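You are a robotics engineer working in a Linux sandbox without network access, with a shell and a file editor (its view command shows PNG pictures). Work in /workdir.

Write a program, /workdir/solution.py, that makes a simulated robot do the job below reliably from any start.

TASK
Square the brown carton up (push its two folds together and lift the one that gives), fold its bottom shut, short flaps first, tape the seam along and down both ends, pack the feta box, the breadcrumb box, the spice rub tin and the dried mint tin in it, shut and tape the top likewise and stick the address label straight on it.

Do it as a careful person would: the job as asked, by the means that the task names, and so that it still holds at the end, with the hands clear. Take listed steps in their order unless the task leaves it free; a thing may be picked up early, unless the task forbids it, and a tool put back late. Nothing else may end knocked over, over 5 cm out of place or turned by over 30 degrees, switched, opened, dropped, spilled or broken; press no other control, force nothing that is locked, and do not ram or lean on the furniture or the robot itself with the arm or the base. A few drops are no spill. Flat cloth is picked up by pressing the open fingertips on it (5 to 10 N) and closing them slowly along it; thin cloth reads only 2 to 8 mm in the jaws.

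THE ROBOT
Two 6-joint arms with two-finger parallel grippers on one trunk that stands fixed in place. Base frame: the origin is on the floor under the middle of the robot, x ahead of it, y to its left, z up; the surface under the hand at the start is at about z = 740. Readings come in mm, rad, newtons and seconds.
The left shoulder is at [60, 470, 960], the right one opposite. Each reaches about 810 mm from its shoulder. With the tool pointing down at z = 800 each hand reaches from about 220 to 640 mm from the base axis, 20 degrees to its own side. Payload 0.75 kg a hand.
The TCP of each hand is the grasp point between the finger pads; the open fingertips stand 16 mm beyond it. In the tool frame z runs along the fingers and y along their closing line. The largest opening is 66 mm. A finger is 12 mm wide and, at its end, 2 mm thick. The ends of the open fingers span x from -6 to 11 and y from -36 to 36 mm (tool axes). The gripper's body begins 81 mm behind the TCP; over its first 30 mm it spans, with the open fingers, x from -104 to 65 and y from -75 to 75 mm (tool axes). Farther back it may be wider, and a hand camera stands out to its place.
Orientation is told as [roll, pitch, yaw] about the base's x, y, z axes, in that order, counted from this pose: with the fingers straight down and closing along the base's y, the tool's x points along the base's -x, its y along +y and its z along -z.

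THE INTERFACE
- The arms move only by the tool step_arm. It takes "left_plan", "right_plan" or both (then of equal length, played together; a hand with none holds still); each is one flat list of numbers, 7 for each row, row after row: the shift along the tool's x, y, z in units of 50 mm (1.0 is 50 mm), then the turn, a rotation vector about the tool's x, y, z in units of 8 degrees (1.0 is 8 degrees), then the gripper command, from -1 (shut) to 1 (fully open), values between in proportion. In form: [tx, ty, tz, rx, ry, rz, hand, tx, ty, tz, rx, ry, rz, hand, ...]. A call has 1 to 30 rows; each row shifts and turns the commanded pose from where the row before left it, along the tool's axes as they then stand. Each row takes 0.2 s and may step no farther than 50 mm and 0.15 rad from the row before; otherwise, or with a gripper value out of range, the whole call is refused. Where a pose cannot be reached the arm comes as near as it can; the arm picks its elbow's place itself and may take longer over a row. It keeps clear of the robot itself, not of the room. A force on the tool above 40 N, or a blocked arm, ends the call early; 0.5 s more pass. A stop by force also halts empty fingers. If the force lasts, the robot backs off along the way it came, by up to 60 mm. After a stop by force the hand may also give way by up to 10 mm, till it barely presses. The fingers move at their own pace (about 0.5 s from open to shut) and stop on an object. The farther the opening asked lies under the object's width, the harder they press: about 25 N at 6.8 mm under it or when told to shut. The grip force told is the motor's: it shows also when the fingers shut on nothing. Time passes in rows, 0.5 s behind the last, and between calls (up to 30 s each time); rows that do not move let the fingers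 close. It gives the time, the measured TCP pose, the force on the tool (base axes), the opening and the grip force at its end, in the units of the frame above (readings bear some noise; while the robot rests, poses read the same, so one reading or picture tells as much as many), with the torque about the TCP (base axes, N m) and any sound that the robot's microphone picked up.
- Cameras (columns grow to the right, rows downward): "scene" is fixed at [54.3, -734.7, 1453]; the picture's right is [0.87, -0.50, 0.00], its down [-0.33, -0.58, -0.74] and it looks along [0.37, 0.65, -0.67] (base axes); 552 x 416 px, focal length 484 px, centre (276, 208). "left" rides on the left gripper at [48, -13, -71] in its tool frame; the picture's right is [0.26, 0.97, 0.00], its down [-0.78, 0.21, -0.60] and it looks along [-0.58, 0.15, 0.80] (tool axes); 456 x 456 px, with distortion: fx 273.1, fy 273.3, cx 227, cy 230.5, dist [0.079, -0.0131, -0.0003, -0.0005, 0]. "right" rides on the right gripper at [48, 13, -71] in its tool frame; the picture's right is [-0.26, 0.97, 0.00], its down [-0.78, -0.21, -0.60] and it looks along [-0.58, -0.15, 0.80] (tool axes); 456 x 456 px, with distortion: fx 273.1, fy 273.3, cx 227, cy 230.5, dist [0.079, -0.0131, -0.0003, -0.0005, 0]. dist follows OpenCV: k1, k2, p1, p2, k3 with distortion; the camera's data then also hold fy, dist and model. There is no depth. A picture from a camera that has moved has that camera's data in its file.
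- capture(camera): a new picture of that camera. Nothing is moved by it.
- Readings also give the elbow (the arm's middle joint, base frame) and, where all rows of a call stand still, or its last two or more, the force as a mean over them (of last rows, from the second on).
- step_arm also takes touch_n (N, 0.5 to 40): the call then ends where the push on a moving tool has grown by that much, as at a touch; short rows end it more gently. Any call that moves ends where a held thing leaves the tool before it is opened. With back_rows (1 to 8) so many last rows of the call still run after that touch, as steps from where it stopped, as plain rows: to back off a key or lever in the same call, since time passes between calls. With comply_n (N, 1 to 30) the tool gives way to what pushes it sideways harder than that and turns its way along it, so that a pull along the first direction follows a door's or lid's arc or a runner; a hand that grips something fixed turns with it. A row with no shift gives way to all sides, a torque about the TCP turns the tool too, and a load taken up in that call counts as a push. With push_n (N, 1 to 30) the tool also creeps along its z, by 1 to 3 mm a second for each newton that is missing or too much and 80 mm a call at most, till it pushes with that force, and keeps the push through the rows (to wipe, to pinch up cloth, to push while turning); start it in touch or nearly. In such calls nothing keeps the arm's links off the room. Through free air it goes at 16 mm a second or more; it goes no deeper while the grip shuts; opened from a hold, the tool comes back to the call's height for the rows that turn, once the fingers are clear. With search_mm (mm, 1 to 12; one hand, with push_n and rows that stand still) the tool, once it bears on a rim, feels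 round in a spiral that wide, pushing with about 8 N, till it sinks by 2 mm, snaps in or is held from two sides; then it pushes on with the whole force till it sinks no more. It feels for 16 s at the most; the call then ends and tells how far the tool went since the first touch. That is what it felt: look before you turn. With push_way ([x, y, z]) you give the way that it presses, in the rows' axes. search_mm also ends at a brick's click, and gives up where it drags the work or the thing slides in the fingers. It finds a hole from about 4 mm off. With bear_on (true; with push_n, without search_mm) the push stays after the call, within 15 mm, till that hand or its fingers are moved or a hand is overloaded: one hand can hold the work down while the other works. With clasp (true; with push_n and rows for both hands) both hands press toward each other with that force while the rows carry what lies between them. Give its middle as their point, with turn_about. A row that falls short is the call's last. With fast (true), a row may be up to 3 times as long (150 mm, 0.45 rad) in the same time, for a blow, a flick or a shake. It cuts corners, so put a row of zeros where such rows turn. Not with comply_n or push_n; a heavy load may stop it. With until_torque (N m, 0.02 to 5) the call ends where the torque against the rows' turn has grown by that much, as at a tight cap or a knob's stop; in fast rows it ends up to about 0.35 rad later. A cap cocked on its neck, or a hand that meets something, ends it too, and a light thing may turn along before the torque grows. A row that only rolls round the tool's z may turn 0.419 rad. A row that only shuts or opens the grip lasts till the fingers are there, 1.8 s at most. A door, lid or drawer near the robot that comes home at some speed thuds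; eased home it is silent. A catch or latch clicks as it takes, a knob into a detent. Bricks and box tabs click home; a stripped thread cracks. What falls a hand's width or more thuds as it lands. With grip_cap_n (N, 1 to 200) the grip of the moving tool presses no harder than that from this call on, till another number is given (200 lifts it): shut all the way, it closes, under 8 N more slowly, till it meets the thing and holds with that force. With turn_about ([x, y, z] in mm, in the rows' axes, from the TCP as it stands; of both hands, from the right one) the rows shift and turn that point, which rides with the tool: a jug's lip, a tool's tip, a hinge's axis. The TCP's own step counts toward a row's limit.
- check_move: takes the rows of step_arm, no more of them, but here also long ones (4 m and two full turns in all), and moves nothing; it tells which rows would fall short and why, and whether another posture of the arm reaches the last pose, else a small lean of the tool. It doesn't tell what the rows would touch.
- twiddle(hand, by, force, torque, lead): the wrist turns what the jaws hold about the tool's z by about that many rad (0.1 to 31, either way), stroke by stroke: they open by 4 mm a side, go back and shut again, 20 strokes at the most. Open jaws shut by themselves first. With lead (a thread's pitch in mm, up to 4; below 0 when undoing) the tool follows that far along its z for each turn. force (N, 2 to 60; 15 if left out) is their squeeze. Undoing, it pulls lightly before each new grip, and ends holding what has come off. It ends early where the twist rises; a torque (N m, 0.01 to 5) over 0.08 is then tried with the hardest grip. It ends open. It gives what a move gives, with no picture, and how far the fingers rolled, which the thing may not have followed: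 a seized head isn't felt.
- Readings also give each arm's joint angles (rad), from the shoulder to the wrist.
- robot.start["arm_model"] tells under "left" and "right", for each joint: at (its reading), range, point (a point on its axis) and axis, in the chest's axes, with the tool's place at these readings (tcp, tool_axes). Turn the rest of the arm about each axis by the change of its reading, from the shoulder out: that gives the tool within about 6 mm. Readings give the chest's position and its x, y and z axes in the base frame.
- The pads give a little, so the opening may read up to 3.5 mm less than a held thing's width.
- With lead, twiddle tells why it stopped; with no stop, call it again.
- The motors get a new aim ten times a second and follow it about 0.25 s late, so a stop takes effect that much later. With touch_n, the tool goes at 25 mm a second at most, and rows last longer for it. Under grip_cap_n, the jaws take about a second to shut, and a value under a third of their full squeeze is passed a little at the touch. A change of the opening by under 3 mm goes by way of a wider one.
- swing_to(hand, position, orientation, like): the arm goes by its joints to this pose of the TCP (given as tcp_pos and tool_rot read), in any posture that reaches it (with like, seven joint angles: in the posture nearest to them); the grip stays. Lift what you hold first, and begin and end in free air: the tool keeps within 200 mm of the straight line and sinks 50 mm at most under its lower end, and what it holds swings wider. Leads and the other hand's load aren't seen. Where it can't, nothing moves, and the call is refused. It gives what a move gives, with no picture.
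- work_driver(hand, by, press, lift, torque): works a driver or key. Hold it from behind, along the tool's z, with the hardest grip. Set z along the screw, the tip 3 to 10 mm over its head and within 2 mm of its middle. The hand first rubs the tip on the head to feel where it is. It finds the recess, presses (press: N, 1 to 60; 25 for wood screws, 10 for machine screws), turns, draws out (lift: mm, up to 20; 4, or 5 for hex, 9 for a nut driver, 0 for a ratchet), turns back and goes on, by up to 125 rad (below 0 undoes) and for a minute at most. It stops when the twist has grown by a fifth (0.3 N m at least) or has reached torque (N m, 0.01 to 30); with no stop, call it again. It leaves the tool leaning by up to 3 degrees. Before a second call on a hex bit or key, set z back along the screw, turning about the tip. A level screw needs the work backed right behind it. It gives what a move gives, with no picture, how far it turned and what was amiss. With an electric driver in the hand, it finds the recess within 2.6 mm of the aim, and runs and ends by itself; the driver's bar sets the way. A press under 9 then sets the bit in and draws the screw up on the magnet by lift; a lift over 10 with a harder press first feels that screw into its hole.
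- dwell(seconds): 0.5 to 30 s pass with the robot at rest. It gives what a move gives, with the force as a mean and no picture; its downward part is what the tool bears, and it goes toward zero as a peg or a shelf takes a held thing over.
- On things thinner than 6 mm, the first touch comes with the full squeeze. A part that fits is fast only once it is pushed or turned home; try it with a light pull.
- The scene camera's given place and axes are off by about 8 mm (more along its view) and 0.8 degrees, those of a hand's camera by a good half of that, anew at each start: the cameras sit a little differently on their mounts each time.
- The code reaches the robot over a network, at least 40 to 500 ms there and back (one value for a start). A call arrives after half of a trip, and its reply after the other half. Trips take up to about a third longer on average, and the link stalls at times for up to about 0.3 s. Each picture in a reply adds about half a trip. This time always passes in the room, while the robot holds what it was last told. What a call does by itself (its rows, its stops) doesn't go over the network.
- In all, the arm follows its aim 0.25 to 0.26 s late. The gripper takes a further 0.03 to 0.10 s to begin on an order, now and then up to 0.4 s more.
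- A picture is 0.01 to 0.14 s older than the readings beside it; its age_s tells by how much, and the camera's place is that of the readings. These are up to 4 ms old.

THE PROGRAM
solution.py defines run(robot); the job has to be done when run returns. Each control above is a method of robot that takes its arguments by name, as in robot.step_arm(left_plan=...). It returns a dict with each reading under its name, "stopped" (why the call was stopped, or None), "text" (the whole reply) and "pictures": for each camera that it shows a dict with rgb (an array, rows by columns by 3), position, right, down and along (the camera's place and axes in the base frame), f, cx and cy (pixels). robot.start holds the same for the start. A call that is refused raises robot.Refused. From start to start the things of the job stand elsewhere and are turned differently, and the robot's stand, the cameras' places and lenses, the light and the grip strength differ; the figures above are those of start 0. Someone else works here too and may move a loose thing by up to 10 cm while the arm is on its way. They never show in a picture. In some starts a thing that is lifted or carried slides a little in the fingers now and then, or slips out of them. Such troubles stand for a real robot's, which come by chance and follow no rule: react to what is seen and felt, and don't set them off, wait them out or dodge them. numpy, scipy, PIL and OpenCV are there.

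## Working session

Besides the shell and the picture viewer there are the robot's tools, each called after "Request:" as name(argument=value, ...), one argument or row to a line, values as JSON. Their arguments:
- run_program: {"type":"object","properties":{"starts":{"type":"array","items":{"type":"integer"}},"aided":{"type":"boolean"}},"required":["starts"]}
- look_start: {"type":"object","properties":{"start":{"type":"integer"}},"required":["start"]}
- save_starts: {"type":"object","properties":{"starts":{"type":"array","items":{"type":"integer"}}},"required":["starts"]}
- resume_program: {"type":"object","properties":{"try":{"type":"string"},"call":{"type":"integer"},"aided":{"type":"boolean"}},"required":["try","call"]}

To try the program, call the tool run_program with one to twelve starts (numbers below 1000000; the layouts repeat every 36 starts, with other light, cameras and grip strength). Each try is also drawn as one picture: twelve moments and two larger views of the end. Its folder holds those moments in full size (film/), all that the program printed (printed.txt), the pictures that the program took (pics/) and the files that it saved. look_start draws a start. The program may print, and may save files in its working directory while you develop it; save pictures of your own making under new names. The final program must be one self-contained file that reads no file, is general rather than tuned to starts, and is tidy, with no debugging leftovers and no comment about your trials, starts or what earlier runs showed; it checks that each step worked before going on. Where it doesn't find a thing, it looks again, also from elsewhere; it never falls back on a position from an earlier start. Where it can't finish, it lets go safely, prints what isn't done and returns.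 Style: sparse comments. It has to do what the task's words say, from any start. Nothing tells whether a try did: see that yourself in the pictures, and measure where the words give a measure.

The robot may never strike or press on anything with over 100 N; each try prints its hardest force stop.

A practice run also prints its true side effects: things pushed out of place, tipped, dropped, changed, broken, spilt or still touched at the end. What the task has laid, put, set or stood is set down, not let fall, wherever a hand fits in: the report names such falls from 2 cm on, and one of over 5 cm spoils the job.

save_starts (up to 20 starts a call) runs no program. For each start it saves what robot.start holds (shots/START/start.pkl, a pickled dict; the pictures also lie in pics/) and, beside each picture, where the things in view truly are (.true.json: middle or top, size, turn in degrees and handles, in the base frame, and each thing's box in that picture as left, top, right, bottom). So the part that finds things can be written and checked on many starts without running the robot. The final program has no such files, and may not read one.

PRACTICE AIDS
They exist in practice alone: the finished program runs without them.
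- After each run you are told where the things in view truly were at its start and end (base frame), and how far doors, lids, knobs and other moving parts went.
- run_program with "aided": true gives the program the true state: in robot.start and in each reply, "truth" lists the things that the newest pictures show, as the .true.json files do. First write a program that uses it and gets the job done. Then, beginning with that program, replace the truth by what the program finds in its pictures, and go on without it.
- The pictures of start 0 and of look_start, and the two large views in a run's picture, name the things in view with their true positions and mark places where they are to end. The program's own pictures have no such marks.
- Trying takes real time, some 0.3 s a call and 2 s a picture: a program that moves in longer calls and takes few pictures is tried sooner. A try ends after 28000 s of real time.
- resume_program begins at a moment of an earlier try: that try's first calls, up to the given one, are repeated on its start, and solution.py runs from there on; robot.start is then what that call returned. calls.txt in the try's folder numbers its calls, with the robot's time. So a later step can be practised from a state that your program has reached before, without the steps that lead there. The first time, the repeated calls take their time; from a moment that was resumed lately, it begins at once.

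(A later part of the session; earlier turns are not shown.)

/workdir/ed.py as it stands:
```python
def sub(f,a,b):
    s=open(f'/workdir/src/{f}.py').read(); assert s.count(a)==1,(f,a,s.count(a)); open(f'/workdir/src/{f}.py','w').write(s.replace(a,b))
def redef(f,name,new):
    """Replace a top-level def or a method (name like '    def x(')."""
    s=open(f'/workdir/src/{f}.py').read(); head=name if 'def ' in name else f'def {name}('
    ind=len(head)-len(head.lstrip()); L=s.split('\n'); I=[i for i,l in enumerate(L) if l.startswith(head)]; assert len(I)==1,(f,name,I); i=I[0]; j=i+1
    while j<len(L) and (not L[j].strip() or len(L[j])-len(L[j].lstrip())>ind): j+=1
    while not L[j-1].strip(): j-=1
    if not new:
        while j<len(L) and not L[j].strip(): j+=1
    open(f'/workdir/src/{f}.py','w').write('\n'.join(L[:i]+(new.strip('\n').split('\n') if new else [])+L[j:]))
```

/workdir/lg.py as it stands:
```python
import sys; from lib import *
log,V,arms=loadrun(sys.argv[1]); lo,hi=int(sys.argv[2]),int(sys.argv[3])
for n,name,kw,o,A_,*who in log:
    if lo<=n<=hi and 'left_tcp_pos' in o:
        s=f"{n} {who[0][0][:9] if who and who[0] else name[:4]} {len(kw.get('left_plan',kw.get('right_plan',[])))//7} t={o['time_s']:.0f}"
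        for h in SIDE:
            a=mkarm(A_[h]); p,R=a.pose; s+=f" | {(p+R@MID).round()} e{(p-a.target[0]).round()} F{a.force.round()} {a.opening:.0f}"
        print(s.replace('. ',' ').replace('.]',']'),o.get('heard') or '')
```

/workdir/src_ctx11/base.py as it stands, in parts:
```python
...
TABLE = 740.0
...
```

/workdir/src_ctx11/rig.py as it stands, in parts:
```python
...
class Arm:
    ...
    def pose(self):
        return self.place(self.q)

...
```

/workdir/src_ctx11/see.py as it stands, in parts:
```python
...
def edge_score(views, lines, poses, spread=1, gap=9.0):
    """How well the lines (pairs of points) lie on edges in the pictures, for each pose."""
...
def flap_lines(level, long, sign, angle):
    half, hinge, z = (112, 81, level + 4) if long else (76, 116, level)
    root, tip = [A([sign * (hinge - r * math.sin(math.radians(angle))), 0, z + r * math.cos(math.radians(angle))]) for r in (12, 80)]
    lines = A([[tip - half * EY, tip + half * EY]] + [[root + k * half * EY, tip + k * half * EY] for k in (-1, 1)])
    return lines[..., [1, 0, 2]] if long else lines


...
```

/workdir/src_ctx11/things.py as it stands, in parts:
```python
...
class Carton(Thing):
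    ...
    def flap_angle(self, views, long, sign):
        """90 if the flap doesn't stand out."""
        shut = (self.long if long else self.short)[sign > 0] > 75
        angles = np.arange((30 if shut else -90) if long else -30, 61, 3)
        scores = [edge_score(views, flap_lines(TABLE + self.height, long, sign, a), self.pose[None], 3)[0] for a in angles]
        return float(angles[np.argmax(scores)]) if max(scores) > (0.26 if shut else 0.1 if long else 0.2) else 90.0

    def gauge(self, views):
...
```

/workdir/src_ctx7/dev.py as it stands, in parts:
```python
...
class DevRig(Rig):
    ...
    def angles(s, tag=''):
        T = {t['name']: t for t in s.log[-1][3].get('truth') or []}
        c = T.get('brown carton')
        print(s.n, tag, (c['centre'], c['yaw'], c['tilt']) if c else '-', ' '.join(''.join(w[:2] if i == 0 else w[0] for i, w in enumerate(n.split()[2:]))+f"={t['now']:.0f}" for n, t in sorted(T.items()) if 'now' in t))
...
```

```bash
cd /workdir; python3 - <<'E'
from ed import *
sub('things','''        scores = [edge_score(views, flap_lines(TABLE + self.height, long, sign, a), self.pose[None], 3)[0] for a in angles]
        return float(angles[np.argmax(scores)]) if max(scores) > (0.26 if shut else 0.1 if long else 0.2) else 90.0
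''','''        *scores, flat = [edge_score(views, flap_lines(TABLE + self.height, long, sign, a), self.pose[None], 3)[0] for a in (*angles, 87)]
        least = max(0.26 if shut else 0.1 if long else 0.22, 0 if long else flat + 0.06)
        return float(angles[np.argmax(scores)]) if max(scores) > least else 90.0
''')
E
cat src/square.py; cat runs/065_start16/notes.txt; python3 lg.py 065_start16 66 106
```

```text
def room_for(rig, *things):
    """Least clearance of the carton, in any of these places, from everything else."""
    return clearance(np.vstack([box.edges(20) for thing in things for box in thing.boxes()]), rig.obstacles('carton'))


def spare(rig, arm, stops):
    return min(9.0, rig.rate(arm, stops, ('carton', 'table', 'arm'))[0])


def between(first, last, angle=0.0):
    steps = 2 + int(max(math.dist(first.pose[:2], last.pose[:2]) / 25, abs(first.turn - last.turn) / 6))
    return [Sleeve(pose, angle) for pose in np.linspace(first.pose, last.pose, steps)]


def behind_fold(sleeve, hold, gap=0.0, up=2.0, force=0.0, down=0.0):
    """The shut left hand on the table behind the left fold; hold is its lean, heading and roll."""
    R = lean(hold[0], heading(sleeve.turn + hold[1]), hold[2])
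    return at(sleeve.at(-198 - gap, 0, up), R, SHUT, sleeve.e * force - EZ * down, MID)


def on_fold(sleeve, tilt, angle, gap=0.0, up=0.0, force=0.0, along=0.0):
    """The open right hand on the right fold, which swings round the foot of its wall."""
    spoke, ahead = (sleeve.axes @ rot(EY, -a) @ EX for a in (angle, angle + 90))
    R = lean(np.interp(angle, [60, 90, 160], [tilt, 15, 5]), -sleeve.e)
    return at(sleeve.at(36, 0, 3.7 + up) + spoke * (161 + gap), R, grip_for(56), ahead * along - spoke * force)


def squaring_ends(rig):
    """Places with room to bend the carton over, each with the left hand's hold there; the best first."""
    ends = []
    for x, y, turn in ((405, -95, -86), (405, -122, -86), (375, -135, -80), (395, -148, -80), (340, -150, -72), (350, -172, -75), (315, -175, -65), (305, -198, -62)):
        end = Sleeve((*(A([x, y]) + 198 * heading(turn)[:2]), turn), 50)
        ways = {hold: [behind_fold(end, hold, *gap) for gap in ((0, 2), (25, 17), (70, 140))] for hold in itertools.product((44, 50), (5, 20, -10), [-90])}
        score, hold = max(((spare(rig, rig.left, way), hold) for hold, way in ways.items()), key=lambda pair: pair[0])
        ends.append((min(score, room_for(rig, end)), end, hold))
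    return sorted(ends, key=lambda entry: -entry[0])


def squaring_plan(rig, sleeve, ends, least):
    """How the carton can be squared from where it lies: score, left hold, right tilt, end place and left hold there."""
    angle = max(2, sleeve.angle)
    holds = [(k, h, -90) for k in ((35, 40, 29) if angle < 55 else (46,)) for h in (20, 5, 35, -10)]
    holds = [(spare(rig, rig.left, [behind_fold(sleeve, hold, 12, 60), behind_fold(sleeve, hold, 11, -1)]), hold) for hold in holds]
    score, hold = max(holds, key=lambda pair: pair[0])
    best = least - 0.1, None
    for limit, end, last in ends:
        limit = min(limit, score)
        if limit > best[0]:
            limit = min(limit, room_for(rig, *between(sleeve, end, max(50, angle))[1:]))
        if limit > best[0]:
            limit = min(limit, spare(rig, rig.left, [behind_fold(sleeve, hold), behind_fold(end, last)]))
        for tilt in (25, 16) if limit > best[0] else ():
            arc = [on_fold(sleeve, tilt, angle, 10, 60), on_fold(sleeve, tilt, angle, 10, -4), on_fold(sleeve, tilt, max(50, angle))]
            arc += [on_fold(end, tilt, a) for a in (50, 90, 136)]
            best = max(best, (min(limit, spare(rig, rig.right, arc)), (hold, tilt, end, last)), key=lambda pair: pair[0])
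    return best


def press_way(rig, arm, path, spots):
    """A way for the hand to press on one of the spots of the flat carton while it follows the path; or None."""
    tools = [(k, -65, roll) for k in (35, 40) for roll in (0, -90)] if arm is rig.left else [(0, 20, 0), (20, 20, 0)]
    for (k, h, roll), spot in itertools.product(tools, spots):
        points, R = [flat.at(*spot, 10) for flat in path], lean(k, heading(h), roll)
        way = [at(b, R, SHUT, 3 * unit(b - a) - 8 * EZ, UNDER) for a, b in zip(points[:1] + points, points)]
        way = [Stop(way[0].p + EZ * 45, R, SHUT), *way]
        if spare(rig, arm, way) > 6:
            return way


def drag(rig, sleeve, goal, ways):
    for arm, way in ways.items():
        rig.travel(arm, rig.choose(arm, {0: way})[1], SHUT)
    rig.settle(*ways, tolerance=2.0)
    for stops in (lambda way: way[1:2], lambda way: way[2:], lambda way: [Stop(way[-1].p + EZ * 45, way[-1].R)]):
        if len(ways) == 2:
            rig.both(list(zip(stops(ways[rig.left]), stops(ways[rig.right]))), 8)
        else:
            rig.go(rig.right, *stops(ways[rig.right]), speed=8)
    sleeve.place(goal.pose)


def better_place(rig, sleeve, ends, good):
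    """A place where the flat carton can be squared, or one nearer to that, and ways for the hands to drag it there."""
    def effort(first, last):
        return math.dist(first.pose[:2], last.pose[:2]) + 2 * abs(first.turn - last.turn)

    def ways_to(goal, spots):
        path, ways = between(sleeve, goal), {}
        for arm in spots if room_for(rig, *path) > least else ():
            ways[arm] = press_way(rig, arm, path, spots[arm])
            if not ways[arm]:
                return None
        return ways and (goal, ways)

    turns = [sleeve.turn] + [sleeve.turn + wrap(turn - sleeve.turn) for turn in range(-100, -51, 12)]
    goals = [Sleeve((x, y, turn)) for x in range(370, 471, 20) for y in range(-390, -189, 20) for turn in turns]
    goals = (g for g in sorted(goals, key=lambda g: effort(sleeve, g))
             if g.at(-198, 0, 0)[0] > 290 and room_for(rig, g) > 12 and squaring_plan(rig, g, ends, good)[1])
    goals, least = list(itertools.islice(goals, 24)), min(6.0, room_for(rig, sleeve) - 2)
    two = {rig.left: [(x, y) for x in (-160, -100) for y in (-70, 0, 70, -105, 105)], rig.right: [(140, 40), (140, -40), (60, -60)]}
    moves = [(goal, two) for goal in goals]
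    steps = []
    for way, length in itertools.product(range(0, 360, 15), (20, 40, 65, 90)):
        ahead, goal = heading(way - sleeve.turn)[:2], Sleeve(sleeve.pose + heading(way) * length)
        steps += [(goal, two), (goal, {rig.right: [ahead / np.abs(ahead / (170, 108)).max()]})]
    for turn in (-24, -16, -8, 8, 16, 24):
        goal = Sleeve((*(sleeve.at(-130, 0, 0) + 130 * heading(sleeve.turn + turn))[:2], sleeve.turn + turn))
        steps.append((goal, {rig.right: [(170, 0)]}))
    if goals:
        moves += sorted(steps, key=lambda step: min(effort(step[0], goal) for goal in goals))
    return next(filter(None, (ways_to(*move) for move in moves if move[0].pose[0] > 330)), None)


def open_sleeve(rig, sleeve, plan, offset):
    """Pushes the folds together, lifts the right one and bends the walls over, so that they stay square."""
    left, right = rig.left, rig.right
    (hold, tilt, end, last), first = plan, max(2, sleeve.angle)
    for arm, way in ((left, [behind_fold(sleeve, hold, 12, 60), behind_fold(sleeve, hold), behind_fold(end, last)]),
                     (right, [on_fold(sleeve, tilt, first, 10, 60), *[on_fold(end, tilt, a) for a in (50, 90, 136)]])):
        rig.travel(arm, rig.choose(arm, {0: way})[1], way[0].grip)
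    confirm(rig, Sleeve(sleeve.pose, sleeve.angle), right, 25)
    rig.both([(behind_fold(sleeve, hold, 11, 12), on_fold(sleeve, tilt, first, 10, 6))], 15)
    rig.settle(left, right, tolerance=1.5)
    rig.both([(behind_fold(sleeve, hold, 10, -2, 0, 5), on_fold(sleeve, tilt, first, 10, -11 if first < 10 else 3))], 4)
    low, high = (np.clip((arm.pose[0] + arm.pose[1] @ tip)[2] - TABLE, -5, 5) for arm, tip in ((left, MID + EY * 2), (right, UNDER)))
    high = (high if first < 10 else 0) + offset - 0.3

    def pair(where, hold, angle, force=None):
        force = force or np.interp(angle, [10, 25, 35, 50, 70, 85], [14, 10, 7, 4, 5, 9])
        stop = on_fold(where, tilt, angle, 0, high, force, 2.3)
        return behind_fold(where, hold, 0, low + 2, -stop.push @ where.e), stop

    rig.go(right, on_fold(sleeve, tilt, first, 7, high), speed=3)
    rig.settle(right, tolerance=0.7)
    rig.both([(behind_fold(sleeve, hold, 0, low - 1, force, 2.5), on_fold(sleeve, tilt, first, 0, high, force))
              for force in (5, np.interp(first, [10, 35], [14, 7]))], 4)
    rig.both([pair(sleeve, hold, first + a) for a in (2, 4, 6)], 4)
    half = max(50, first + 6)
    for angles in np.split(np.linspace(first + 8, half, 11), [4]):
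        rig.both([pair(sleeve, hold, a) for a in angles], 12)
        if np.linalg.norm(right.miss) > 12:
            raise Failed('the fold did not give')
    slide = between(sleeve, end)
    rig.both([pair(where, mix, half) for where, mix in zip(slide, np.linspace(hold, last, len(slide)))], 12)
    sleeve.place(end.pose)
    rig.both([pair(end, last, a) for a in np.linspace(half, 85, 10)], 12)
    rig.both([pair(end, last, 88, 20)], 4)
    rig.go(left, behind_fold(end, last, 14, low + 2), speed=2)
    sleeve.angle = 90.0
    rig.world['carton'] = sleeve.boxes()
    rig.go(left, behind_fold(end, last, 25, 17), behind_fold(end, last, 70, 140))
    rig.travel(left, PARKED)
    rig.go(right, *[on_fold(end, tilt, a, 0, high, np.interp(a, [85, 100, 120, 160], [20, 16, 9, 5]), 2.3) for a in range(91, 137, 3)], speed=10)
    rig.call('dwell', seconds=7)
    rig.go(right, *[on_fold(end, tilt, a, np.interp(a, [92, 120], [1.5, 0]), high, np.interp(a, [112, 120], [0, 3])) for a in range(132, 91, -4)], speed=8)
    withdraw(rig, right, end.e * 60 + EZ * 30)


def square_up(rig, sleeve):
    offsets = iter((0, -1.5, 1.5, -3, 3, 0, -1, 1))
    for _ in range(12):
        ends = squaring_ends(rig)
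        good = min(7.0, ends[0][0] - 0.5)
        score, plan = squaring_plan(rig, sleeve, ends, good - 7)
        move = better_place(rig, sleeve, ends, good) if score < good - 2 and sleeve.angle < 10 else None
        with recovering(rig):
            if move:
                drag(rig, sleeve, *move)
            elif plan:
                open_sleeve(rig, sleeve, plan, next(offsets, 0))
        inspect(rig, sleeve)
        if sleeve.angle > 80:
            return
    raise Failed('the carton does not square up')
32 see feta box 15 0.80 [309.  27. -89.] mv=203 err=1,0,-0.9
32 see breadcrumb box 15 0.80 [405.  30. -88.] mv=170 err=2,0,-0.5
32 see spice rub tin 15 0.81 [306. 137.   0.] mv=94 err=2,1,-0.0
32 see dried mint tin 15 0.86 [402. 139.   0.] mv=10 err=2,0,-0.0
32 see address label 15 0.82 [574. 102. -20.] mv=45 err=1,-1,0.1
32 see tape gun 15 0.86 [ 420. -513.   -7.] mv=52 err=0,-0,1.1
32 see carton 15 0.31 [ 418. -250.  -96.] mv=38 err=3,-3,-0.2 0.0 2
D0@33/57s
35 see tape gun 1 0.94 [ 420. -513.   -8.] mv=2 err=0,-0,0.1
37 see tape gun 1 0.85 [ 418. -513.   -8.] mv=2 err=-2,-0,-0.1
49 see tape gun 1 0.95 [ 430. -732.   -5.] mv=2 err=-2,-1,-0.2
57 see carton 2 0.31 [ 371. -314.  -94.] mv=0 err=-1,-2,-0.3 0 2
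66 see carton 2 0.28 [ 369. -312.  -74.] mv=0 err=-1,-3,-0.1 0 2
69 see carton 1 0.18 [ 372. -304.  -73.] mv=11 err=2,5,1.0 0 2
83 STOP ['open_sleeve']
Trouble: stopped in row 5 (left hand): the force on the tool passed its limit at 40 N (the readings are from after the stop); the commanded pose is now the measured one
83 back_off
103 FAILED the carton is not in sight ['square', 'square_up', 'inspect']
103 back_off
67 open_slee 18 t=174 | [ 311 -110  799] e[-1 -1 -1] F[-0  2  2] 0 | [ 245 -360 1067] e[-1 -2 -3] F[3 1 0] 66 
68 open_slee 16 t=178 | [ 310 -110  796] e[-1 -0 -4] F[-2  6  2] 0 | [ 427 -515  808] e[-1  0  1] F[-6  2  2] 56 
70 open_slee 4 t=181 | [ 310 -111  752] e[-2 -1 -0] F[-4  8  3] 0 | [ 426 -516  753] e[-1 -1 -0] F[-4  2  3] 56 
71 open_slee 1 t=182 | [ 312 -113  753] e[-0 -2  1] F[-3 11  4] 0 | [ 428 -516  753] e[ 1 -1 -1] F[-6  1  3] 56 
72 open_slee 1 t=183 | [ 315 -110  754] e[3 0 2] F[  4 -12  -5] 0 | [ 428 -515  753] e[ 1 -0 -1] F[-5  0  3] 56 
73 open_slee 1 t=184 | [ 312 -109  752] e[-0  1 -0] F[-0 -1  2] 0 | [ 429 -515  753] e[ 2 -0 -0] F[-5  0  3] 56 
74 open_slee 5 t=186 | [ 312 -110  739] e[0 1 1] F[-6 18 15] 0 | [ 429 -515  743] e[ 2 -0  7] F[-9  1 17] 57 
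75 open_slee 5 t=187 | [ 313 -111  740] e[0 1 2] F[-6 17 15] 0 | [ 429 -513  749] e[ 2 -1  1] F[ 7 -2 -6] 56 
76 open_slee 1 t=188 | [ 313 -111  740] e[0 1 2] F[-6 17 15] 0 | [ 427 -512  749] e[0 0 1] F[ 6 -2 -5] 56 
77 open_slee 1 t=189 | [ 313 -111  740] e[0 1 2] F[-5 15 14] 0 | [ 425 -512  747] e[-1  1 -1] F[-2  1  3] 56 
78 open_slee 1 t=190 | [ 313 -111  740] e[1 0 2] F[-6 15 15] 0 | [ 425 -511  746] e[-1  1 -2] F[ 3 -0 -5] 56 
79 open_slee 5 t=192 | [ 315 -124  740] e[ 0 -3  3] F[-9 28  9] 0 | [ 425 -507  751] e[ 1 -1  3] F[ 12 -19  -4] 56 
80 open_slee 6 t=194 | [ 314 -124  740] e[-1 -3 -0] F[-1  1 -7] 0 | [ 423 -505  767] e[-1 -1  3] F[ 11 -16  -3] 56 
81 open_slee 4 t=196 | [ 314 -124  740] e[-1 -3  0] F[ 1 -1 -6] 0 | [ 420 -495  803] e[-1 -1  1] F[ 10 -13  -1] 56 
82 open_slee 7 t=198 | [ 314 -123  740] e[-1 -1 -0] F[-0 -1 -6] 0 | [ 409 -451  866] e[-0 -0  0] F[ 9 -5 -2] 56 
83 open_slee 7 t=199 | [ 315 -136  739] e[0 0 0] F[ 1 -4  2] 0 | [ 421 -461  863] e[0 0 0] F[ 9 -6  3] 56 
85 withdraw 8 t=202 | [ 302 -122  852] e[ 2 -1 15] F[ 4 -9 -5] 0 | [ 420 -460  863] e[-1  1 -0] F[ 6 -3 -0] 56 
86 inspect 16 t=206 | [ 300 -122  854] e[ 0 -1 17] F[ 2 -8 -3] 0 | [ 243 -355 1074] e[-3  5  5] F[4 3 3] 66 
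87 inspect 0 t=207 | [ 300 -122  854] e[ 0 -1 17] F[ 2 -8 -4] 0 | [ 245 -359 1072] e[-1  0  3] F[2 2 2] 66 
88 inspect 17 t=211 | [ 268  -91 1015] e[-0  1 18] F[ 0 -5 -3] 66 | [ 245 -359 1072] e[-1 -0  3] F[1 2 2] 66 
89 inspect 0 t=212 | [ 267  -92 1012] e[-0  1 15] F[ 1 -2  4] 66 | [ 245 -359 1072] e[-1 -0  3] F[1 0 2] 66 
92 inspect 11 t=220 | [ 267  -91 1008] e[-1  1 11] F[-0  0  1] 66 | [ 326 -437 1068] e[-0 -1 -1] F[-5  1 -5] 66 
94 inspect 19 t=229 | [ 267  -91 1007] e[-1  1 10] F[-1  1  1] 66 | [ 253 -248 1068] e[-0  0 -1] F[-2 -4 -2] 66 
96 inspect 10 t=238 | [ 267  -91 1005] e[-1  1  9] F[-0  2  1] 66 | [ 266 -245 1068] e[-0 -1 -1] F[3 4 3] 66 
98 inspect 7 t=249 | [ 267  -91 1004] e[-1  1  7] F[-1  1  0] 66 | [ 237 -450 1069] e[ 0  2 -1] F[5 1 3] 66 
100 inspect 6 t=270 | [ 267  -91 1003] e[-1  1  6] F[0 1 0] 66 | [ 361 -346 1068] e[ 0 -1 -1] F[-5 -3 -3] 66 
102 inspect 4 t=296 | [ 184 -118 1023] e[-1  1 -1] F[-2 14 -6] 66 | [ 363 -343 1069] e[2 1 0] F[-1 -1 -0] 66 
105 clear_han 20 t=325 | [ 362  388 1080] e[ 0 -1  0] F[ 6 -2  3] 66 | [ 363 -342 1068] e[ 2  2 -1] F[-0  0 -0] 66 
106 clear_han 4 t=327 | [ 361  389 1080] e[-1  0 -0] F[ 6 -2  2] 66 | [ 362 -388 1082] e[ 0  1 -2] F[-6 -2 -5] 66 
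```

View /workdir/runs/065_start16/film.png

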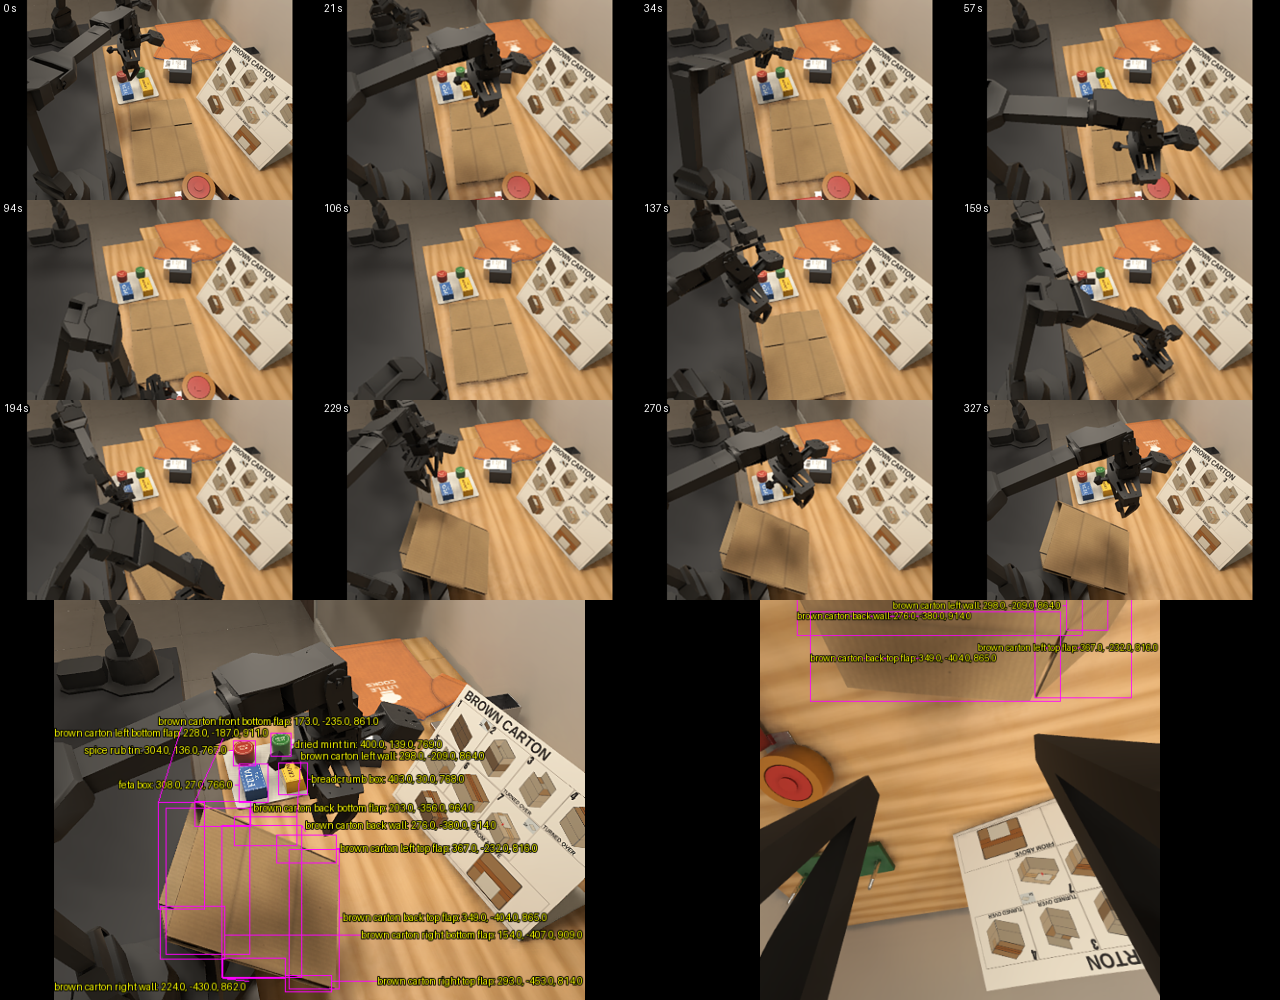

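```bash
cd /workdir; cat src/base.py src/body.py
```

```text
import collections
import contextlib
import functools
import itertools
import math
import numpy as np
import cv2
from scipy.spatial.transform import Rotation as Rot
from scipy.ndimage import map_coordinates
from scipy.optimize import least_squares

A = np.array
TABLE = 740.0
DOWN = np.diag([-1.0, 1.0, -1.0])
EX, EY, EZ = np.eye(3)
TIP, MID, UNDER = (A([x, 0.0, 15.5]) for x in (-1.5, 3.75, 9.0))
SHUT = -1.0
SIDE = {'left': -1.0, 'right': 1.0}
Q_LO = A([-3.054, -1.815, 0.2, -3.054, -1.832, -3.054])
Q_HI = A([3.054, 1.221, 3.106, 3.054, 2.199, 3.054])
UPPER, BEND, FORE, HAND = math.hypot(300, 60), math.atan2(60, 300), 300.0, 199.8


def unit(v):
    v = np.asarray(v, float)
    return v / (np.linalg.norm(v) + 1e-12)


def rot(axis, deg):
    return cv2.Rodrigues(unit(axis) * math.radians(deg))[0]


def rotvec(R):
    return Rot.from_matrix(R).as_rotvec()


def from_rotvec(v):
    return cv2.Rodrigues(np.asarray(v, float))[0]


def tool_axes(z, y=None, x=None):
    z = unit(z)
    if y is None:
        y = np.cross(z, x)
    y = unit(np.asarray(y, float) - z * np.dot(y, z))
    return np.column_stack([np.cross(y, z), y, z])


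def heading(deg):
    return A([math.cos(math.radians(deg)), math.sin(math.radians(deg)), 0.0])


def bearing(v):
    return math.degrees(math.atan2(v[1], v[0]))


def wrap(deg, period=360):
    return (deg + period / 2) % period - period / 2


def lean(deg, toward, roll=0.0):
    """Tool axes with the fingers leaning from straight down toward a level direction, the camera below."""
    z = -EZ * math.cos(math.radians(deg)) + toward * math.sin(math.radians(deg))
    return tool_axes(z, y=np.cross(EZ, toward)) @ rot(EZ, roll)


def _ry(a):
    c, s = math.cos(a), math.sin(a)
    return A([[c, 0, s], [0, 1, 0], [-s, 0, c]])


def _rz(a):
    c, s = math.cos(a), math.sin(a)
    return A([[c, -s, 0], [s, c, 0], [0, 0, 1]])


def shoulder(hand):
    return A([60.0, -470.0 * SIDE[hand], 960.0])


def chain(hand, q):
    """TCP, tool axes, joint points and joint axes."""
    s, S = SIDE[hand], shoulder(hand)
    R1 = _rz(s * q[0])
    E = S + R1 @ _ry(q[1] + BEND) @ EZ * UPPER
    R3 = R1 @ _ry(q[1] + q[2])
    W = E + R3[:, 2] * FORE
    R4 = R3 @ _rz(s * q[3])
    R5 = R4 @ _ry(q[4])
    R = R5 @ _rz(s * q[5])
    axes = A([s * EZ, R1[:, 1], R1[:, 1], s * R3[:, 2], R4[:, 1], s * R5[:, 2]])
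    return W + R[:, 2] * HAND, R, A([S, S, E, W, W, W]), axes


def postures(hand, p, R):
    """All joint sets for a pose, whatever the limits."""
    s = SIDE[hand]
    w = p - R[:, 2] * HAND - shoulder(hand)
    d = np.linalg.norm(w)
    c = (d * d - UPPER ** 2 - FORE ** 2) / (2 * UPPER * FORE)
    if abs(c) > 1:
        return []
    e = math.acos(c)
    head = math.atan2(w[1], w[0])
    q1 = math.atan2(math.hypot(w[0], w[1]), w[2]) - math.atan2(FORE * math.sin(e), UPPER + FORE * c) - BEND
    M = (_rz(head) @ _ry(q1 + e + BEND)).T @ R
    b = math.acos(max(-1.0, min(1.0, M[2, 2])))
    return [A([s * head, q1, e + BEND, s * math.atan2(k * M[1, 2], k * M[0, 2]), k * b,
               s * math.atan2(k * M[2, 1], -k * M[2, 0])]) for k in (1, -1)]


def slack(q):
    return float(min((q - Q_LO).min(), (Q_HI - q).min()))


def ik(hand, p, R, near=None):
    qs = [q for q in postures(hand, p, R) if slack(q) > 0]
    if not qs:
        return None
    return qs[0] if near is None else min(qs, key=lambda q: np.abs(q - near).sum())
class Box:
    def __init__(self, centre, axes, size):
        self.centre, self.axes, self.half = A(centre, float), axes, A(size, float) / 2
        self.reach = np.abs(axes) @ self.half

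    def distance(self, points):
        d = np.abs((points - self.centre) @ self.axes) - self.half
        return np.linalg.norm(np.maximum(d, 0), axis=-1) + np.minimum(d.max(-1), 0)

    def moved(self, p, R):
        return Box(p + R @ self.centre, R @ self.axes, self.half * 2)

    def edges(self, step=14.0):
        lines = [np.linspace(-h, h, 2 + int(2 * h / step)) for h in self.half]
        grid = np.stack(np.meshgrid(*lines), -1).reshape(-1, 3)
        return self.centre + grid[(np.abs(grid) > self.half - 1e-6).sum(1) >= 2] @ self.axes.T


def span(x, y, z):
    ends = A([x, y, z], float)
    return Box(ends.mean(1), np.eye(3), np.abs(ends[:, 1] - ends[:, 0]))


@functools.lru_cache(None)
def hand_shape(hand, opening):
    """The hand as boxes in the tool's axes, and points on them."""
    s, g = SIDE[hand], opening / 2
    boxes = [span((-24, 24), (-75, 75), (-100, -73)), span((-38, 15), (-22, 22), (-133, -100)),
             span((-110, -62), (-22, 22), (-138, -96)), span((-62, -38), (-10, 10), (-133, -117)),
             span((24, 62), (5 * s, 21 * s), (-92, -65)), span((-36, 36), (-36, 36), (-230, -133))]
    for k in (-1, 1):
        boxes += [span(x, (k * g, k * (g + thick)), z) for x, thick, z in (
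            ((-2, 10), 4, (5, 15.5)), ((-6, 13), 9, (-7, 5)), ((-14, 16), 15, (-20, -7)),
            ((-22, 22), 20, (-35, -20)), ((-26, 27), 23, (-73, -35)))]
    return boxes, np.vstack([box.edges() for box in boxes])


def arm_shape(arm, q, grip):
    """Hand and forearm as boxes in the base frame, and points on them."""
    p, R, joints, axes = chain(arm.hand, q)
    boxes, points = hand_shape(arm.hand, round(33 * (grip + 1)))
    fore = Box((joints[2] + joints[3]) / 2 + arm.stand, tool_axes(axes[3], y=axes[1]), (60, 60, FORE + 40))
    return [box.moved(p + arm.stand, R) for box in boxes] + [fore], np.vstack([p + arm.stand + np.vstack([points, arm.held]) @ R.T, fore.edges(25)])


def clearance(points, boxes):
    least, low, high = 60.0, points.min(0), points.max(0)
    for box in boxes:
        if np.maximum(low - box.centre - box.reach, box.centre - box.reach - high).max() < max(least, 0):
            least = min(least, float(box.distance(points).min()))
    return least
```

```bash
cd /workdir; cat src/rig.py
```

```text
class Failed(Exception):
    pass


class NoRoom(Failed):
    pass


class Stopped(Failed):
    """A move ended early: by force, by a blocked arm, or because the load left the hand."""


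# Degrees a joint trails its aim: per N m of weight, for friction, for friction per N m, and per N m of push.
SAG = A([0, 0.193, 0.064, 0.575, 0.047, 0])
DRAG = A([0.15, 0.49, 0.108, 0.066, 0.197, 0.18])
DRAG_LOAD = A([0, 0.082, 0.077, 0.267, 0.2, 0])
YIELD = A([0.36, 0.25, 0.22, 0.58, 0.6, 0])
ROW_TURN = math.radians(8)
SLACK = np.zeros(3)
PARKED = np.radians([15, -8, 92, 0, 96, 15])
DECK = span((-300, 176), (-600, 600), (0, 831))
Load = collections.namedtuple('Load', 'thing mass centre')
Stop = collections.namedtuple('Stop', 'p R grip push', defaults=(None, SLACK))


def at(point, R, grip=None, push=SLACK, tip=TIP):
    """The stop that has the fingertips at the point, pushing with so many newtons."""
    return Stop(A(point, float) - R @ tip, R, grip, push)


def interpolate(last, groups, speed, turn):
    """Even steps through groups of stops that are reached together."""
    for group in groups:
        group = [b if b.grip is not None else b._replace(grip=a.grip) for a, b in zip(last, (Stop(*g) for g in group))]
        steps = [(b.p - a.p, rotvec(a.R.T @ b.R), b.push - a.push) for a, b in zip(last, group)]
        need = max(max(np.linalg.norm(d) / speed, math.degrees(np.linalg.norm(v)) / turn, np.linalg.norm(f) / 5) for d, v, f in steps)
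        n = max(1, math.ceil(need - 1e-3))
        for t in np.arange(1, n + 1) / n:
            yield [Stop(a.p + d * t, a.R @ from_rotvec(v * t), b.grip, a.push + f * t) for a, b, (d, v, f) in zip(last, group, steps)]
        last = group


def told_pose(reply, hand):
    return A(reply[hand + '_tcp_pos'], float), Rot.from_euler('xyz', reply[hand + '_tool_rot']).as_matrix() @ DOWN


class Arm:
    """Joint angles here are true ones: the readings plus the calibrated offsets."""

    def __init__(self, hand, reply):
        self.hand = hand
        self.offset, self.mount, self.stand = np.zeros(6), np.zeros(6), np.zeros(3)
        self.way, self.trim = np.zeros(6), np.zeros(6)
        self.grip, self.push = 1.0, SLACK
        self.unload()
        self.read(reply)
        self.halt(reply)

    def halt(self, reply):
        self.aim, self.goal, self.push, self.synced = told_pose(reply, self.hand), self.q, SLACK, False

    def take(self, thing, mass, centre, points, tip=TIP):
        """Notes what the hand holds, in the tool's axes; tip is the point that it pushes with."""
        self.load, self.held, self.tip = Load(thing, mass, centre), points, tip

    def unload(self):
        self.load, self.held, self.tip = None, np.zeros((0, 3)), TIP

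    @property
    def lost(self):
        return bool(self.load and self.load.mass and self.opening < 12)

    def read(self, reply):
        self.reading = np.delete(A(reply[self.hand + '_joint angles'], float), 2)
        self.force = A(reply[self.hand + '_contact_force'], float)
        self.opening = reply[self.hand + '_opening']

    @property
    def q(self):
        return self.reading + self.offset

    def place(self, q):
        p, R = chain(self.hand, q)[:2]
        return p + self.stand, R

    @property
    def pose(self):
        return self.place(self.q)

    @property
    def target(self):
        return self.place(self.goal)

    @property
    def miss(self):
        return self.pose[0] - self.target[0]

    def solve(self, p, R, near=None):
        near = self.goal if near is None else near
        qs = [q for q in postures(self.hand, p - self.stand, R) if slack(q - self.offset) > 0]
        return min(qs, key=lambda q: np.abs(q - near).sum()) if qs else None

    def lead(self, q):
        p, R, P, axes = chain(self.hand, q)
        masses = [((P[1] + P[2]) / 2, 0.8, 2), ((P[2] + P[3]) / 2, 0.9, 3), (P[3] + R[:, 2] * 80, 0.9, 6)]
        if self.load:
            masses.append((p + R @ self.load.centre, self.load.mass, 6))
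        g = np.zeros(6)
        for c, m, n in masses:
            r = c - P[:n]
            g[:n] += 0.00981 * m * (r[:, 1] * axes[:n, 0] - r[:, 0] * axes[:n, 1])
        push = np.cross(axes, p + R @ self.tip - P) @ self.push / 1000
        return np.radians(SAG * g + YIELD * push + self.way * (DRAG + DRAG_LOAD * np.abs(g)))

    def row(self, q, grip, push):
        step = q - self.goal
        self.way = np.clip(self.way + step / 0.001, -1, 1)
        self.trim *= np.exp(-np.abs(step).max() / 0.5)
        self.goal, self.grip, self.push = q, grip, push
        p, R = chain(self.hand, q - self.offset + self.lead(q) + self.trim)[:2]
        p0, R0 = self.aim
        shift, turn = R0.T @ (p - p0), rotvec(R0.T @ R)
        k = min(1.0, 49.0 / (np.linalg.norm(shift) + 1e-9), 0.147 / (np.linalg.norm(turn) + 1e-9))
        self.aim = p0 + R0 @ shift * k, R0 @ from_rotvec(turn * k)
        return [*(shift * k / 50), *(turn * k / ROW_TURN), grip]

    def wait(self, rows=1):
        return [(self.goal, self.grip, self.push)] * rows

    def here(self):
        return Stop(*self.target, self.grip, self.push)

    def line(self, stops, speed=25.0, turn=6.0):
        """Rows (joints, grip, push) through the stops, at mm and degrees a row."""
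        return self.rows([stop for stop, in interpolate([self.here()], [[s] for s in stops], speed, turn)])

    def rows(self, stops):
        q, rows = self.goal, []
        for stop in stops:
            q, last = self.solve(stop.p, stop.R, q), q
            if q is None or np.abs(q - last).max() > 0.7:
                raise Failed(f'the {self.hand} arm cannot reach {np.round(stop.p)}')
            rows.append((q, stop.grip, stop.push))
        return rows

    def ease(self, q):
        """Degrees to spare before a joint's stop, a stretched elbow or a straight wrist."""
        return math.degrees(min(slack(q - self.offset), q[2] - 0.4, abs(q[4]) - 0.08))

    def follow(self, stops):
        """An easy way through the stops, if it can be in the present posture; as its ease and its joint sets."""
        first = Stop(*stops[0])
        path = [first] + [s for s, in interpolate([first], [[s] for s in stops[1:]], 35, 12)]
        best = -99.0, None
        for q in sorted(postures(self.hand, first.p - self.stand, first.R), key=lambda q: np.abs(q - self.goal).sum()):
            qs = [q]
            for stop in path:
                q = self.solve(stop.p, stop.R, q)
                if q is None or np.abs(q - qs[-1]).max() > 0.9:
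                    break
                qs.append(q)
            else:
                ease = min(map(self.ease, qs[1:]))
                if best[0] < min(ease, 10.5):
                    best = ease, [(q, stop.grip) for q, stop in zip(qs[1:], path)]
        return best

    def swing(self, stations, speed=36.0, grip=None):
        """Rows that go by the joints through the given postures."""
        q, rows = self.goal, []
        for q1 in stations:
            poses = [chain(self.hand, q + (q1 - q) * t)[:2] for t in np.linspace(0, 1, 7)]
            need = max(max(np.linalg.norm(a[0] - b[0]) / speed, np.linalg.norm(rotvec(a[1].T @ b[1])) / (speed / 290))
                       for a, b in zip(poses, poses[1:]))
            n = max(1, math.ceil(max(6 * need, np.abs(q1 - q).max() / 0.16)))
            rows += [(q + (q1 - q) * t, self.grip if grip is None else grip, SLACK) for t in np.arange(1, n + 1) / n]
            q = q1
        return rows

    def camera(self, shot):
        """True place and axes of the hand camera for a shot (joint readings, told place, told axes)."""
        reading, place, axes = shot
        p0, R0 = chain(self.hand, reading)[:2]
        p, R = self.place(reading + self.offset)
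        return p + R @ (R0.T @ (place - p0) + self.mount[:3]), R @ from_rotvec(self.mount[3:]) @ R0.T @ axes


class Rig:
    def __init__(self, robot):
        self.robot = robot
        self.left, self.right = Arm('left', robot.start), Arm('right', robot.start)
        self.arms = {'left': self.left, 'right': self.right}
        self.reply = robot.start
        self.world, self.heard, self.hidden = {}, [], set()

    def call(self, name, **args):
        try:
            reply = getattr(self.robot, name)(**args)
        except self.robot.Refused as why:
            self.halt()
            raise Failed(f'the robot refused: {why}') from None
        self.heard += str(reply.get('heard', '')).replace(',', ' ').split()
        if 'left_tcp_pos' in reply:
            self.reply = reply
            for arm in self.arms.values():
                arm.read(reply)
        stopped = reply.get('stopped') or next((f'{key}: {reply[key]}' for key in reply if 'out of reach' in key), None)
        if stopped:
            self.halt()
            raise Stopped(stopped)
        return reply

    def halt(self):
        for arm in self.arms.values():
            arm.halt(self.reply)

    def play(self, plans, rest=0):
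        """Runs {arm: rows} together."""
        n = max(len(rows) for rows in plans.values()) + rest
        for start in range(0, n, 30):
            args = {}
            for arm, rows in plans.items():
                part = [rows[min(i, len(rows) - 1)] for i in range(start, min(start + 30, n))]
                args[arm.hand + '_plan'] = [float(x) for row in part for x in arm.row(*row)]
            self.call('step_arm', **args)
            if any(arm.lost for arm in plans):
                raise Stopped('the load has left the hand')

    def swing_to(self, arm, q):
        """A move through free air that also fixes where the robot's aim lies."""
        arm.way, arm.trim, arm.goal, arm.push, arm.synced = np.sign(q - arm.goal), np.zeros(6), q, SLACK, True
        told = q - arm.offset + arm.lead(q)
        arm.aim = p, R = chain(arm.hand, told)[:2]
        self.call('swing_to', hand=arm.hand, position=p.tolist(), like=np.insert(told, 2, 0).tolist(),
                  orientation=Rot.from_matrix(R @ DOWN).as_euler('xyz').tolist())

    def go(self, arm, *points, speed=25.0, turn=6.0, rest=0):
        self.play({arm: arm.line(points, speed, turn)}, rest)

    def both(self, pairs, speed=25.0, turn=6.0, rest=0):
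        """Takes the hands together through pairs of stops (left, right)."""
        left, right = zip(*interpolate([self.left.here(), self.right.here()], pairs, speed, turn))
        self.play({self.left: self.left.rows(left), self.right: self.right.rows(right)}, rest)

    def obstacles(self, *but):
        return [box for name, parts in self.world.items() if name not in but for box in parts]

    def rooms(self, arm, way, but):
        """The clearances along a way of (joints, grip) from the table, the things and the robot itself."""
        other = self.right if arm is self.left else self.left
        boxes = self.obstacles(*but)
        if 'arm' not in but:
            boxes += arm_shape(other, other.goal, other.grip)[0]
        for q, grip, *_ in way:
            points = arm_shape(arm, q, arm.grip if grip is None else grip)[1]
            room = min(clearance(points, boxes), 1e3 if 'table' in but else points[:, 2].min() - TABLE)
            if clearance(points, [DECK]) < 45:
                room = min(room, clearance(arm_shape(arm, q - arm.offset, 1.0)[1], [DECK]))
            yield room

    def room(self, arm, way, but=()):
        return min(self.rooms(arm, way, but))

    def rate(self, arm, stops, but, floor=-99.0):
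        """The lesser of ease and room along the stops, and the posture to begin in."""
        ease, way = arm.follow(stops)
        return (min(ease, self.room(arm, way, but)), way[0][0]) if way and ease > floor else (-99.0, None)

    def choose(self, arm, options, but=('carton', 'table', 'arm'), enough=12.0):
        """The first of the {option: stops} with ease and room to spare, else the best; and its first posture."""
        best = -99.0, None, None
        for option, stops in options.items():
            score, q = self.rate(arm, stops, but, best[0])
            if score > best[0]:
                best = score, option, q
            if best[0] >= enough:
                break
        if best[0] < -6:
            raise NoRoom(f'the {arm.hand} arm finds no room to work')
        return best[1:]

    def routes(self, arm, q):
        """Lists of postures that lead to q, the plainest first."""
        def raised(q, by):
            p, R = arm.place(q)
            inward = unit((shoulder(arm.hand) - p) * [1, 1, 0])
            ups = (arm.solve(p + EZ * by + inward * k, R, q) for k in (0, 40, 90))
            return [up for up in ups if by and up is not None and np.abs(up - q).max() < 1.2][:1]

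        for a, b, parked in ((0, 0, 0), (0, 90, 0), (90, 0, 0), (90, 90, 0), (180, 180, 0), (0, 0, 1), (120, 120, 1)):
            yield raised(arm.goal, a) + [PARKED] * parked + raised(q, b) + [q]
        dice = np.random.default_rng(0)
        for k in range(70):
            via = arm.goal + (q - arm.goal) * dice.random(6) + dice.normal([0, -0.35, 0, 0, 0, 0], [0.1, 0.2, 0.25, 0.2, 0.3, 0.2])
            yield raised(arm.goal, 60 * (k % 3)) + [np.clip(via, Q_LO + 0.15, Q_HI - 0.15)] + raised(q, 70 * (k % 2)) + [q]

    def travel(self, arm, q, grip=None, speed=36.0, but=(), rest=0):
        """Goes to a posture by the joints, over whatever is in the way; swing_to bridges a straight wrist."""
        grip = arm.grip if grip is None else grip
        if np.abs(q - arm.goal).max() < 1e-4 and grip == arm.grip:
            return
        first, last = self.rooms(arm, [(arm.goal, grip), (q, grip)], but)
        least, best = 21.0, None
        for route in self.routes(arm, q):
            rows, lack = arm.swing(route, speed, grip), 0.0
            for i, room in enumerate(self.rooms(arm, rows, but)):
                lack = max(lack, min(25, first + speed / 6 * i, last + speed / 6 * (len(rows) - 1 - i)) - 3 - room)
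                if lack >= least:
                    break
            else:
                least, best = lack, rows
            if least <= 0:
                break
        if not best:
            raise NoRoom(f'the {arm.hand} arm finds no free way')
        bent = [abs(row[0][4] - arm.offset[4]) > 0.14 for row in best]
        for by_rows, part in itertools.groupby(zip(best, bent, [True] + bent), lambda entry: entry[1] and entry[2]):
            rows, arm.grip = [entry[0] for entry in part], grip
            if by_rows:
                self.play({arm: rows}, rest)
            else:
                self.swing_to(arm, rows[-1][0])
        if not arm.synced or np.abs(arm.q - q).max() > 0.3 or np.linalg.norm(arm.miss) > 20:
            self.swing_to(arm, q)

    def settle(self, *arms, tolerance=1.2):
        """Trims the aim until the free hands stand where they should."""
        for _ in range(3):
            off = [a for a in arms if np.linalg.norm(a.miss) > tolerance]
            if not off:
                return
            for arm in off:
                miss = arm.goal - arm.q
                back = (miss * arm.way < 0) & (np.abs(miss) > 0.0015)
                arm.trim += np.where(back, 0.3, 1.0) * miss
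                arm.way = np.where(back, np.sign(miss), arm.way)
            self.play({arm: arm.wait() for arm in off})

    def fingers(self, arm, opening, rest=1):
        self.play({arm: [(arm.goal, grip_for(opening), arm.push)]}, rest)

    def look(self, arm):
        view = View(self.call('capture', camera=arm.hand)['pictures'][arm.hand])
        view.arm, view.shot = arm, (arm.reading, view.p, view.R)
        view.p, view.R = arm.camera(view.shot)
        return view


def grip_for(opening):
    return float(np.clip(opening / 33.0 - 1, -1, 1))


def camera_frame(hand):
    s = SIDE[hand]
    right = unit([-0.26 * s, 0.97, 0])
    along = A([-0.58, -0.15 * s, 0.80])
    along = unit(along - right * (along @ right))
    return A([48.0, 13.0 * s, -71.0]), np.column_stack([right, np.cross(along, right), along])


def withdraw(rig, arm, shift):
    p, R = arm.target
    rig.go(arm, Stop(p + unit(shift) * 10, R), Stop(p + shift, R), speed=15)


def back_off(rig):
    """Takes the empty hands away from whatever they are near."""
    for arm in rig.arms.values():
        if arm.lost:
            arm.unload()
            arm.grip = 1.0
        for back, up in ((35, 70), (15, 45), (30, 10)):
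            if arm.load is None and rig.room(arm, [(arm.q, arm.grip)], ['arm']) < 30:
                with contextlib.suppress(Failed):
                    withdraw(rig, arm, EZ * up - arm.target[1][:, 2] * back)
                    break


@contextlib.contextmanager
def recovering(rig):
    try:
        yield
    except Failed as trouble:
        print(f'Trouble: {trouble}')
        back_off(rig)
```

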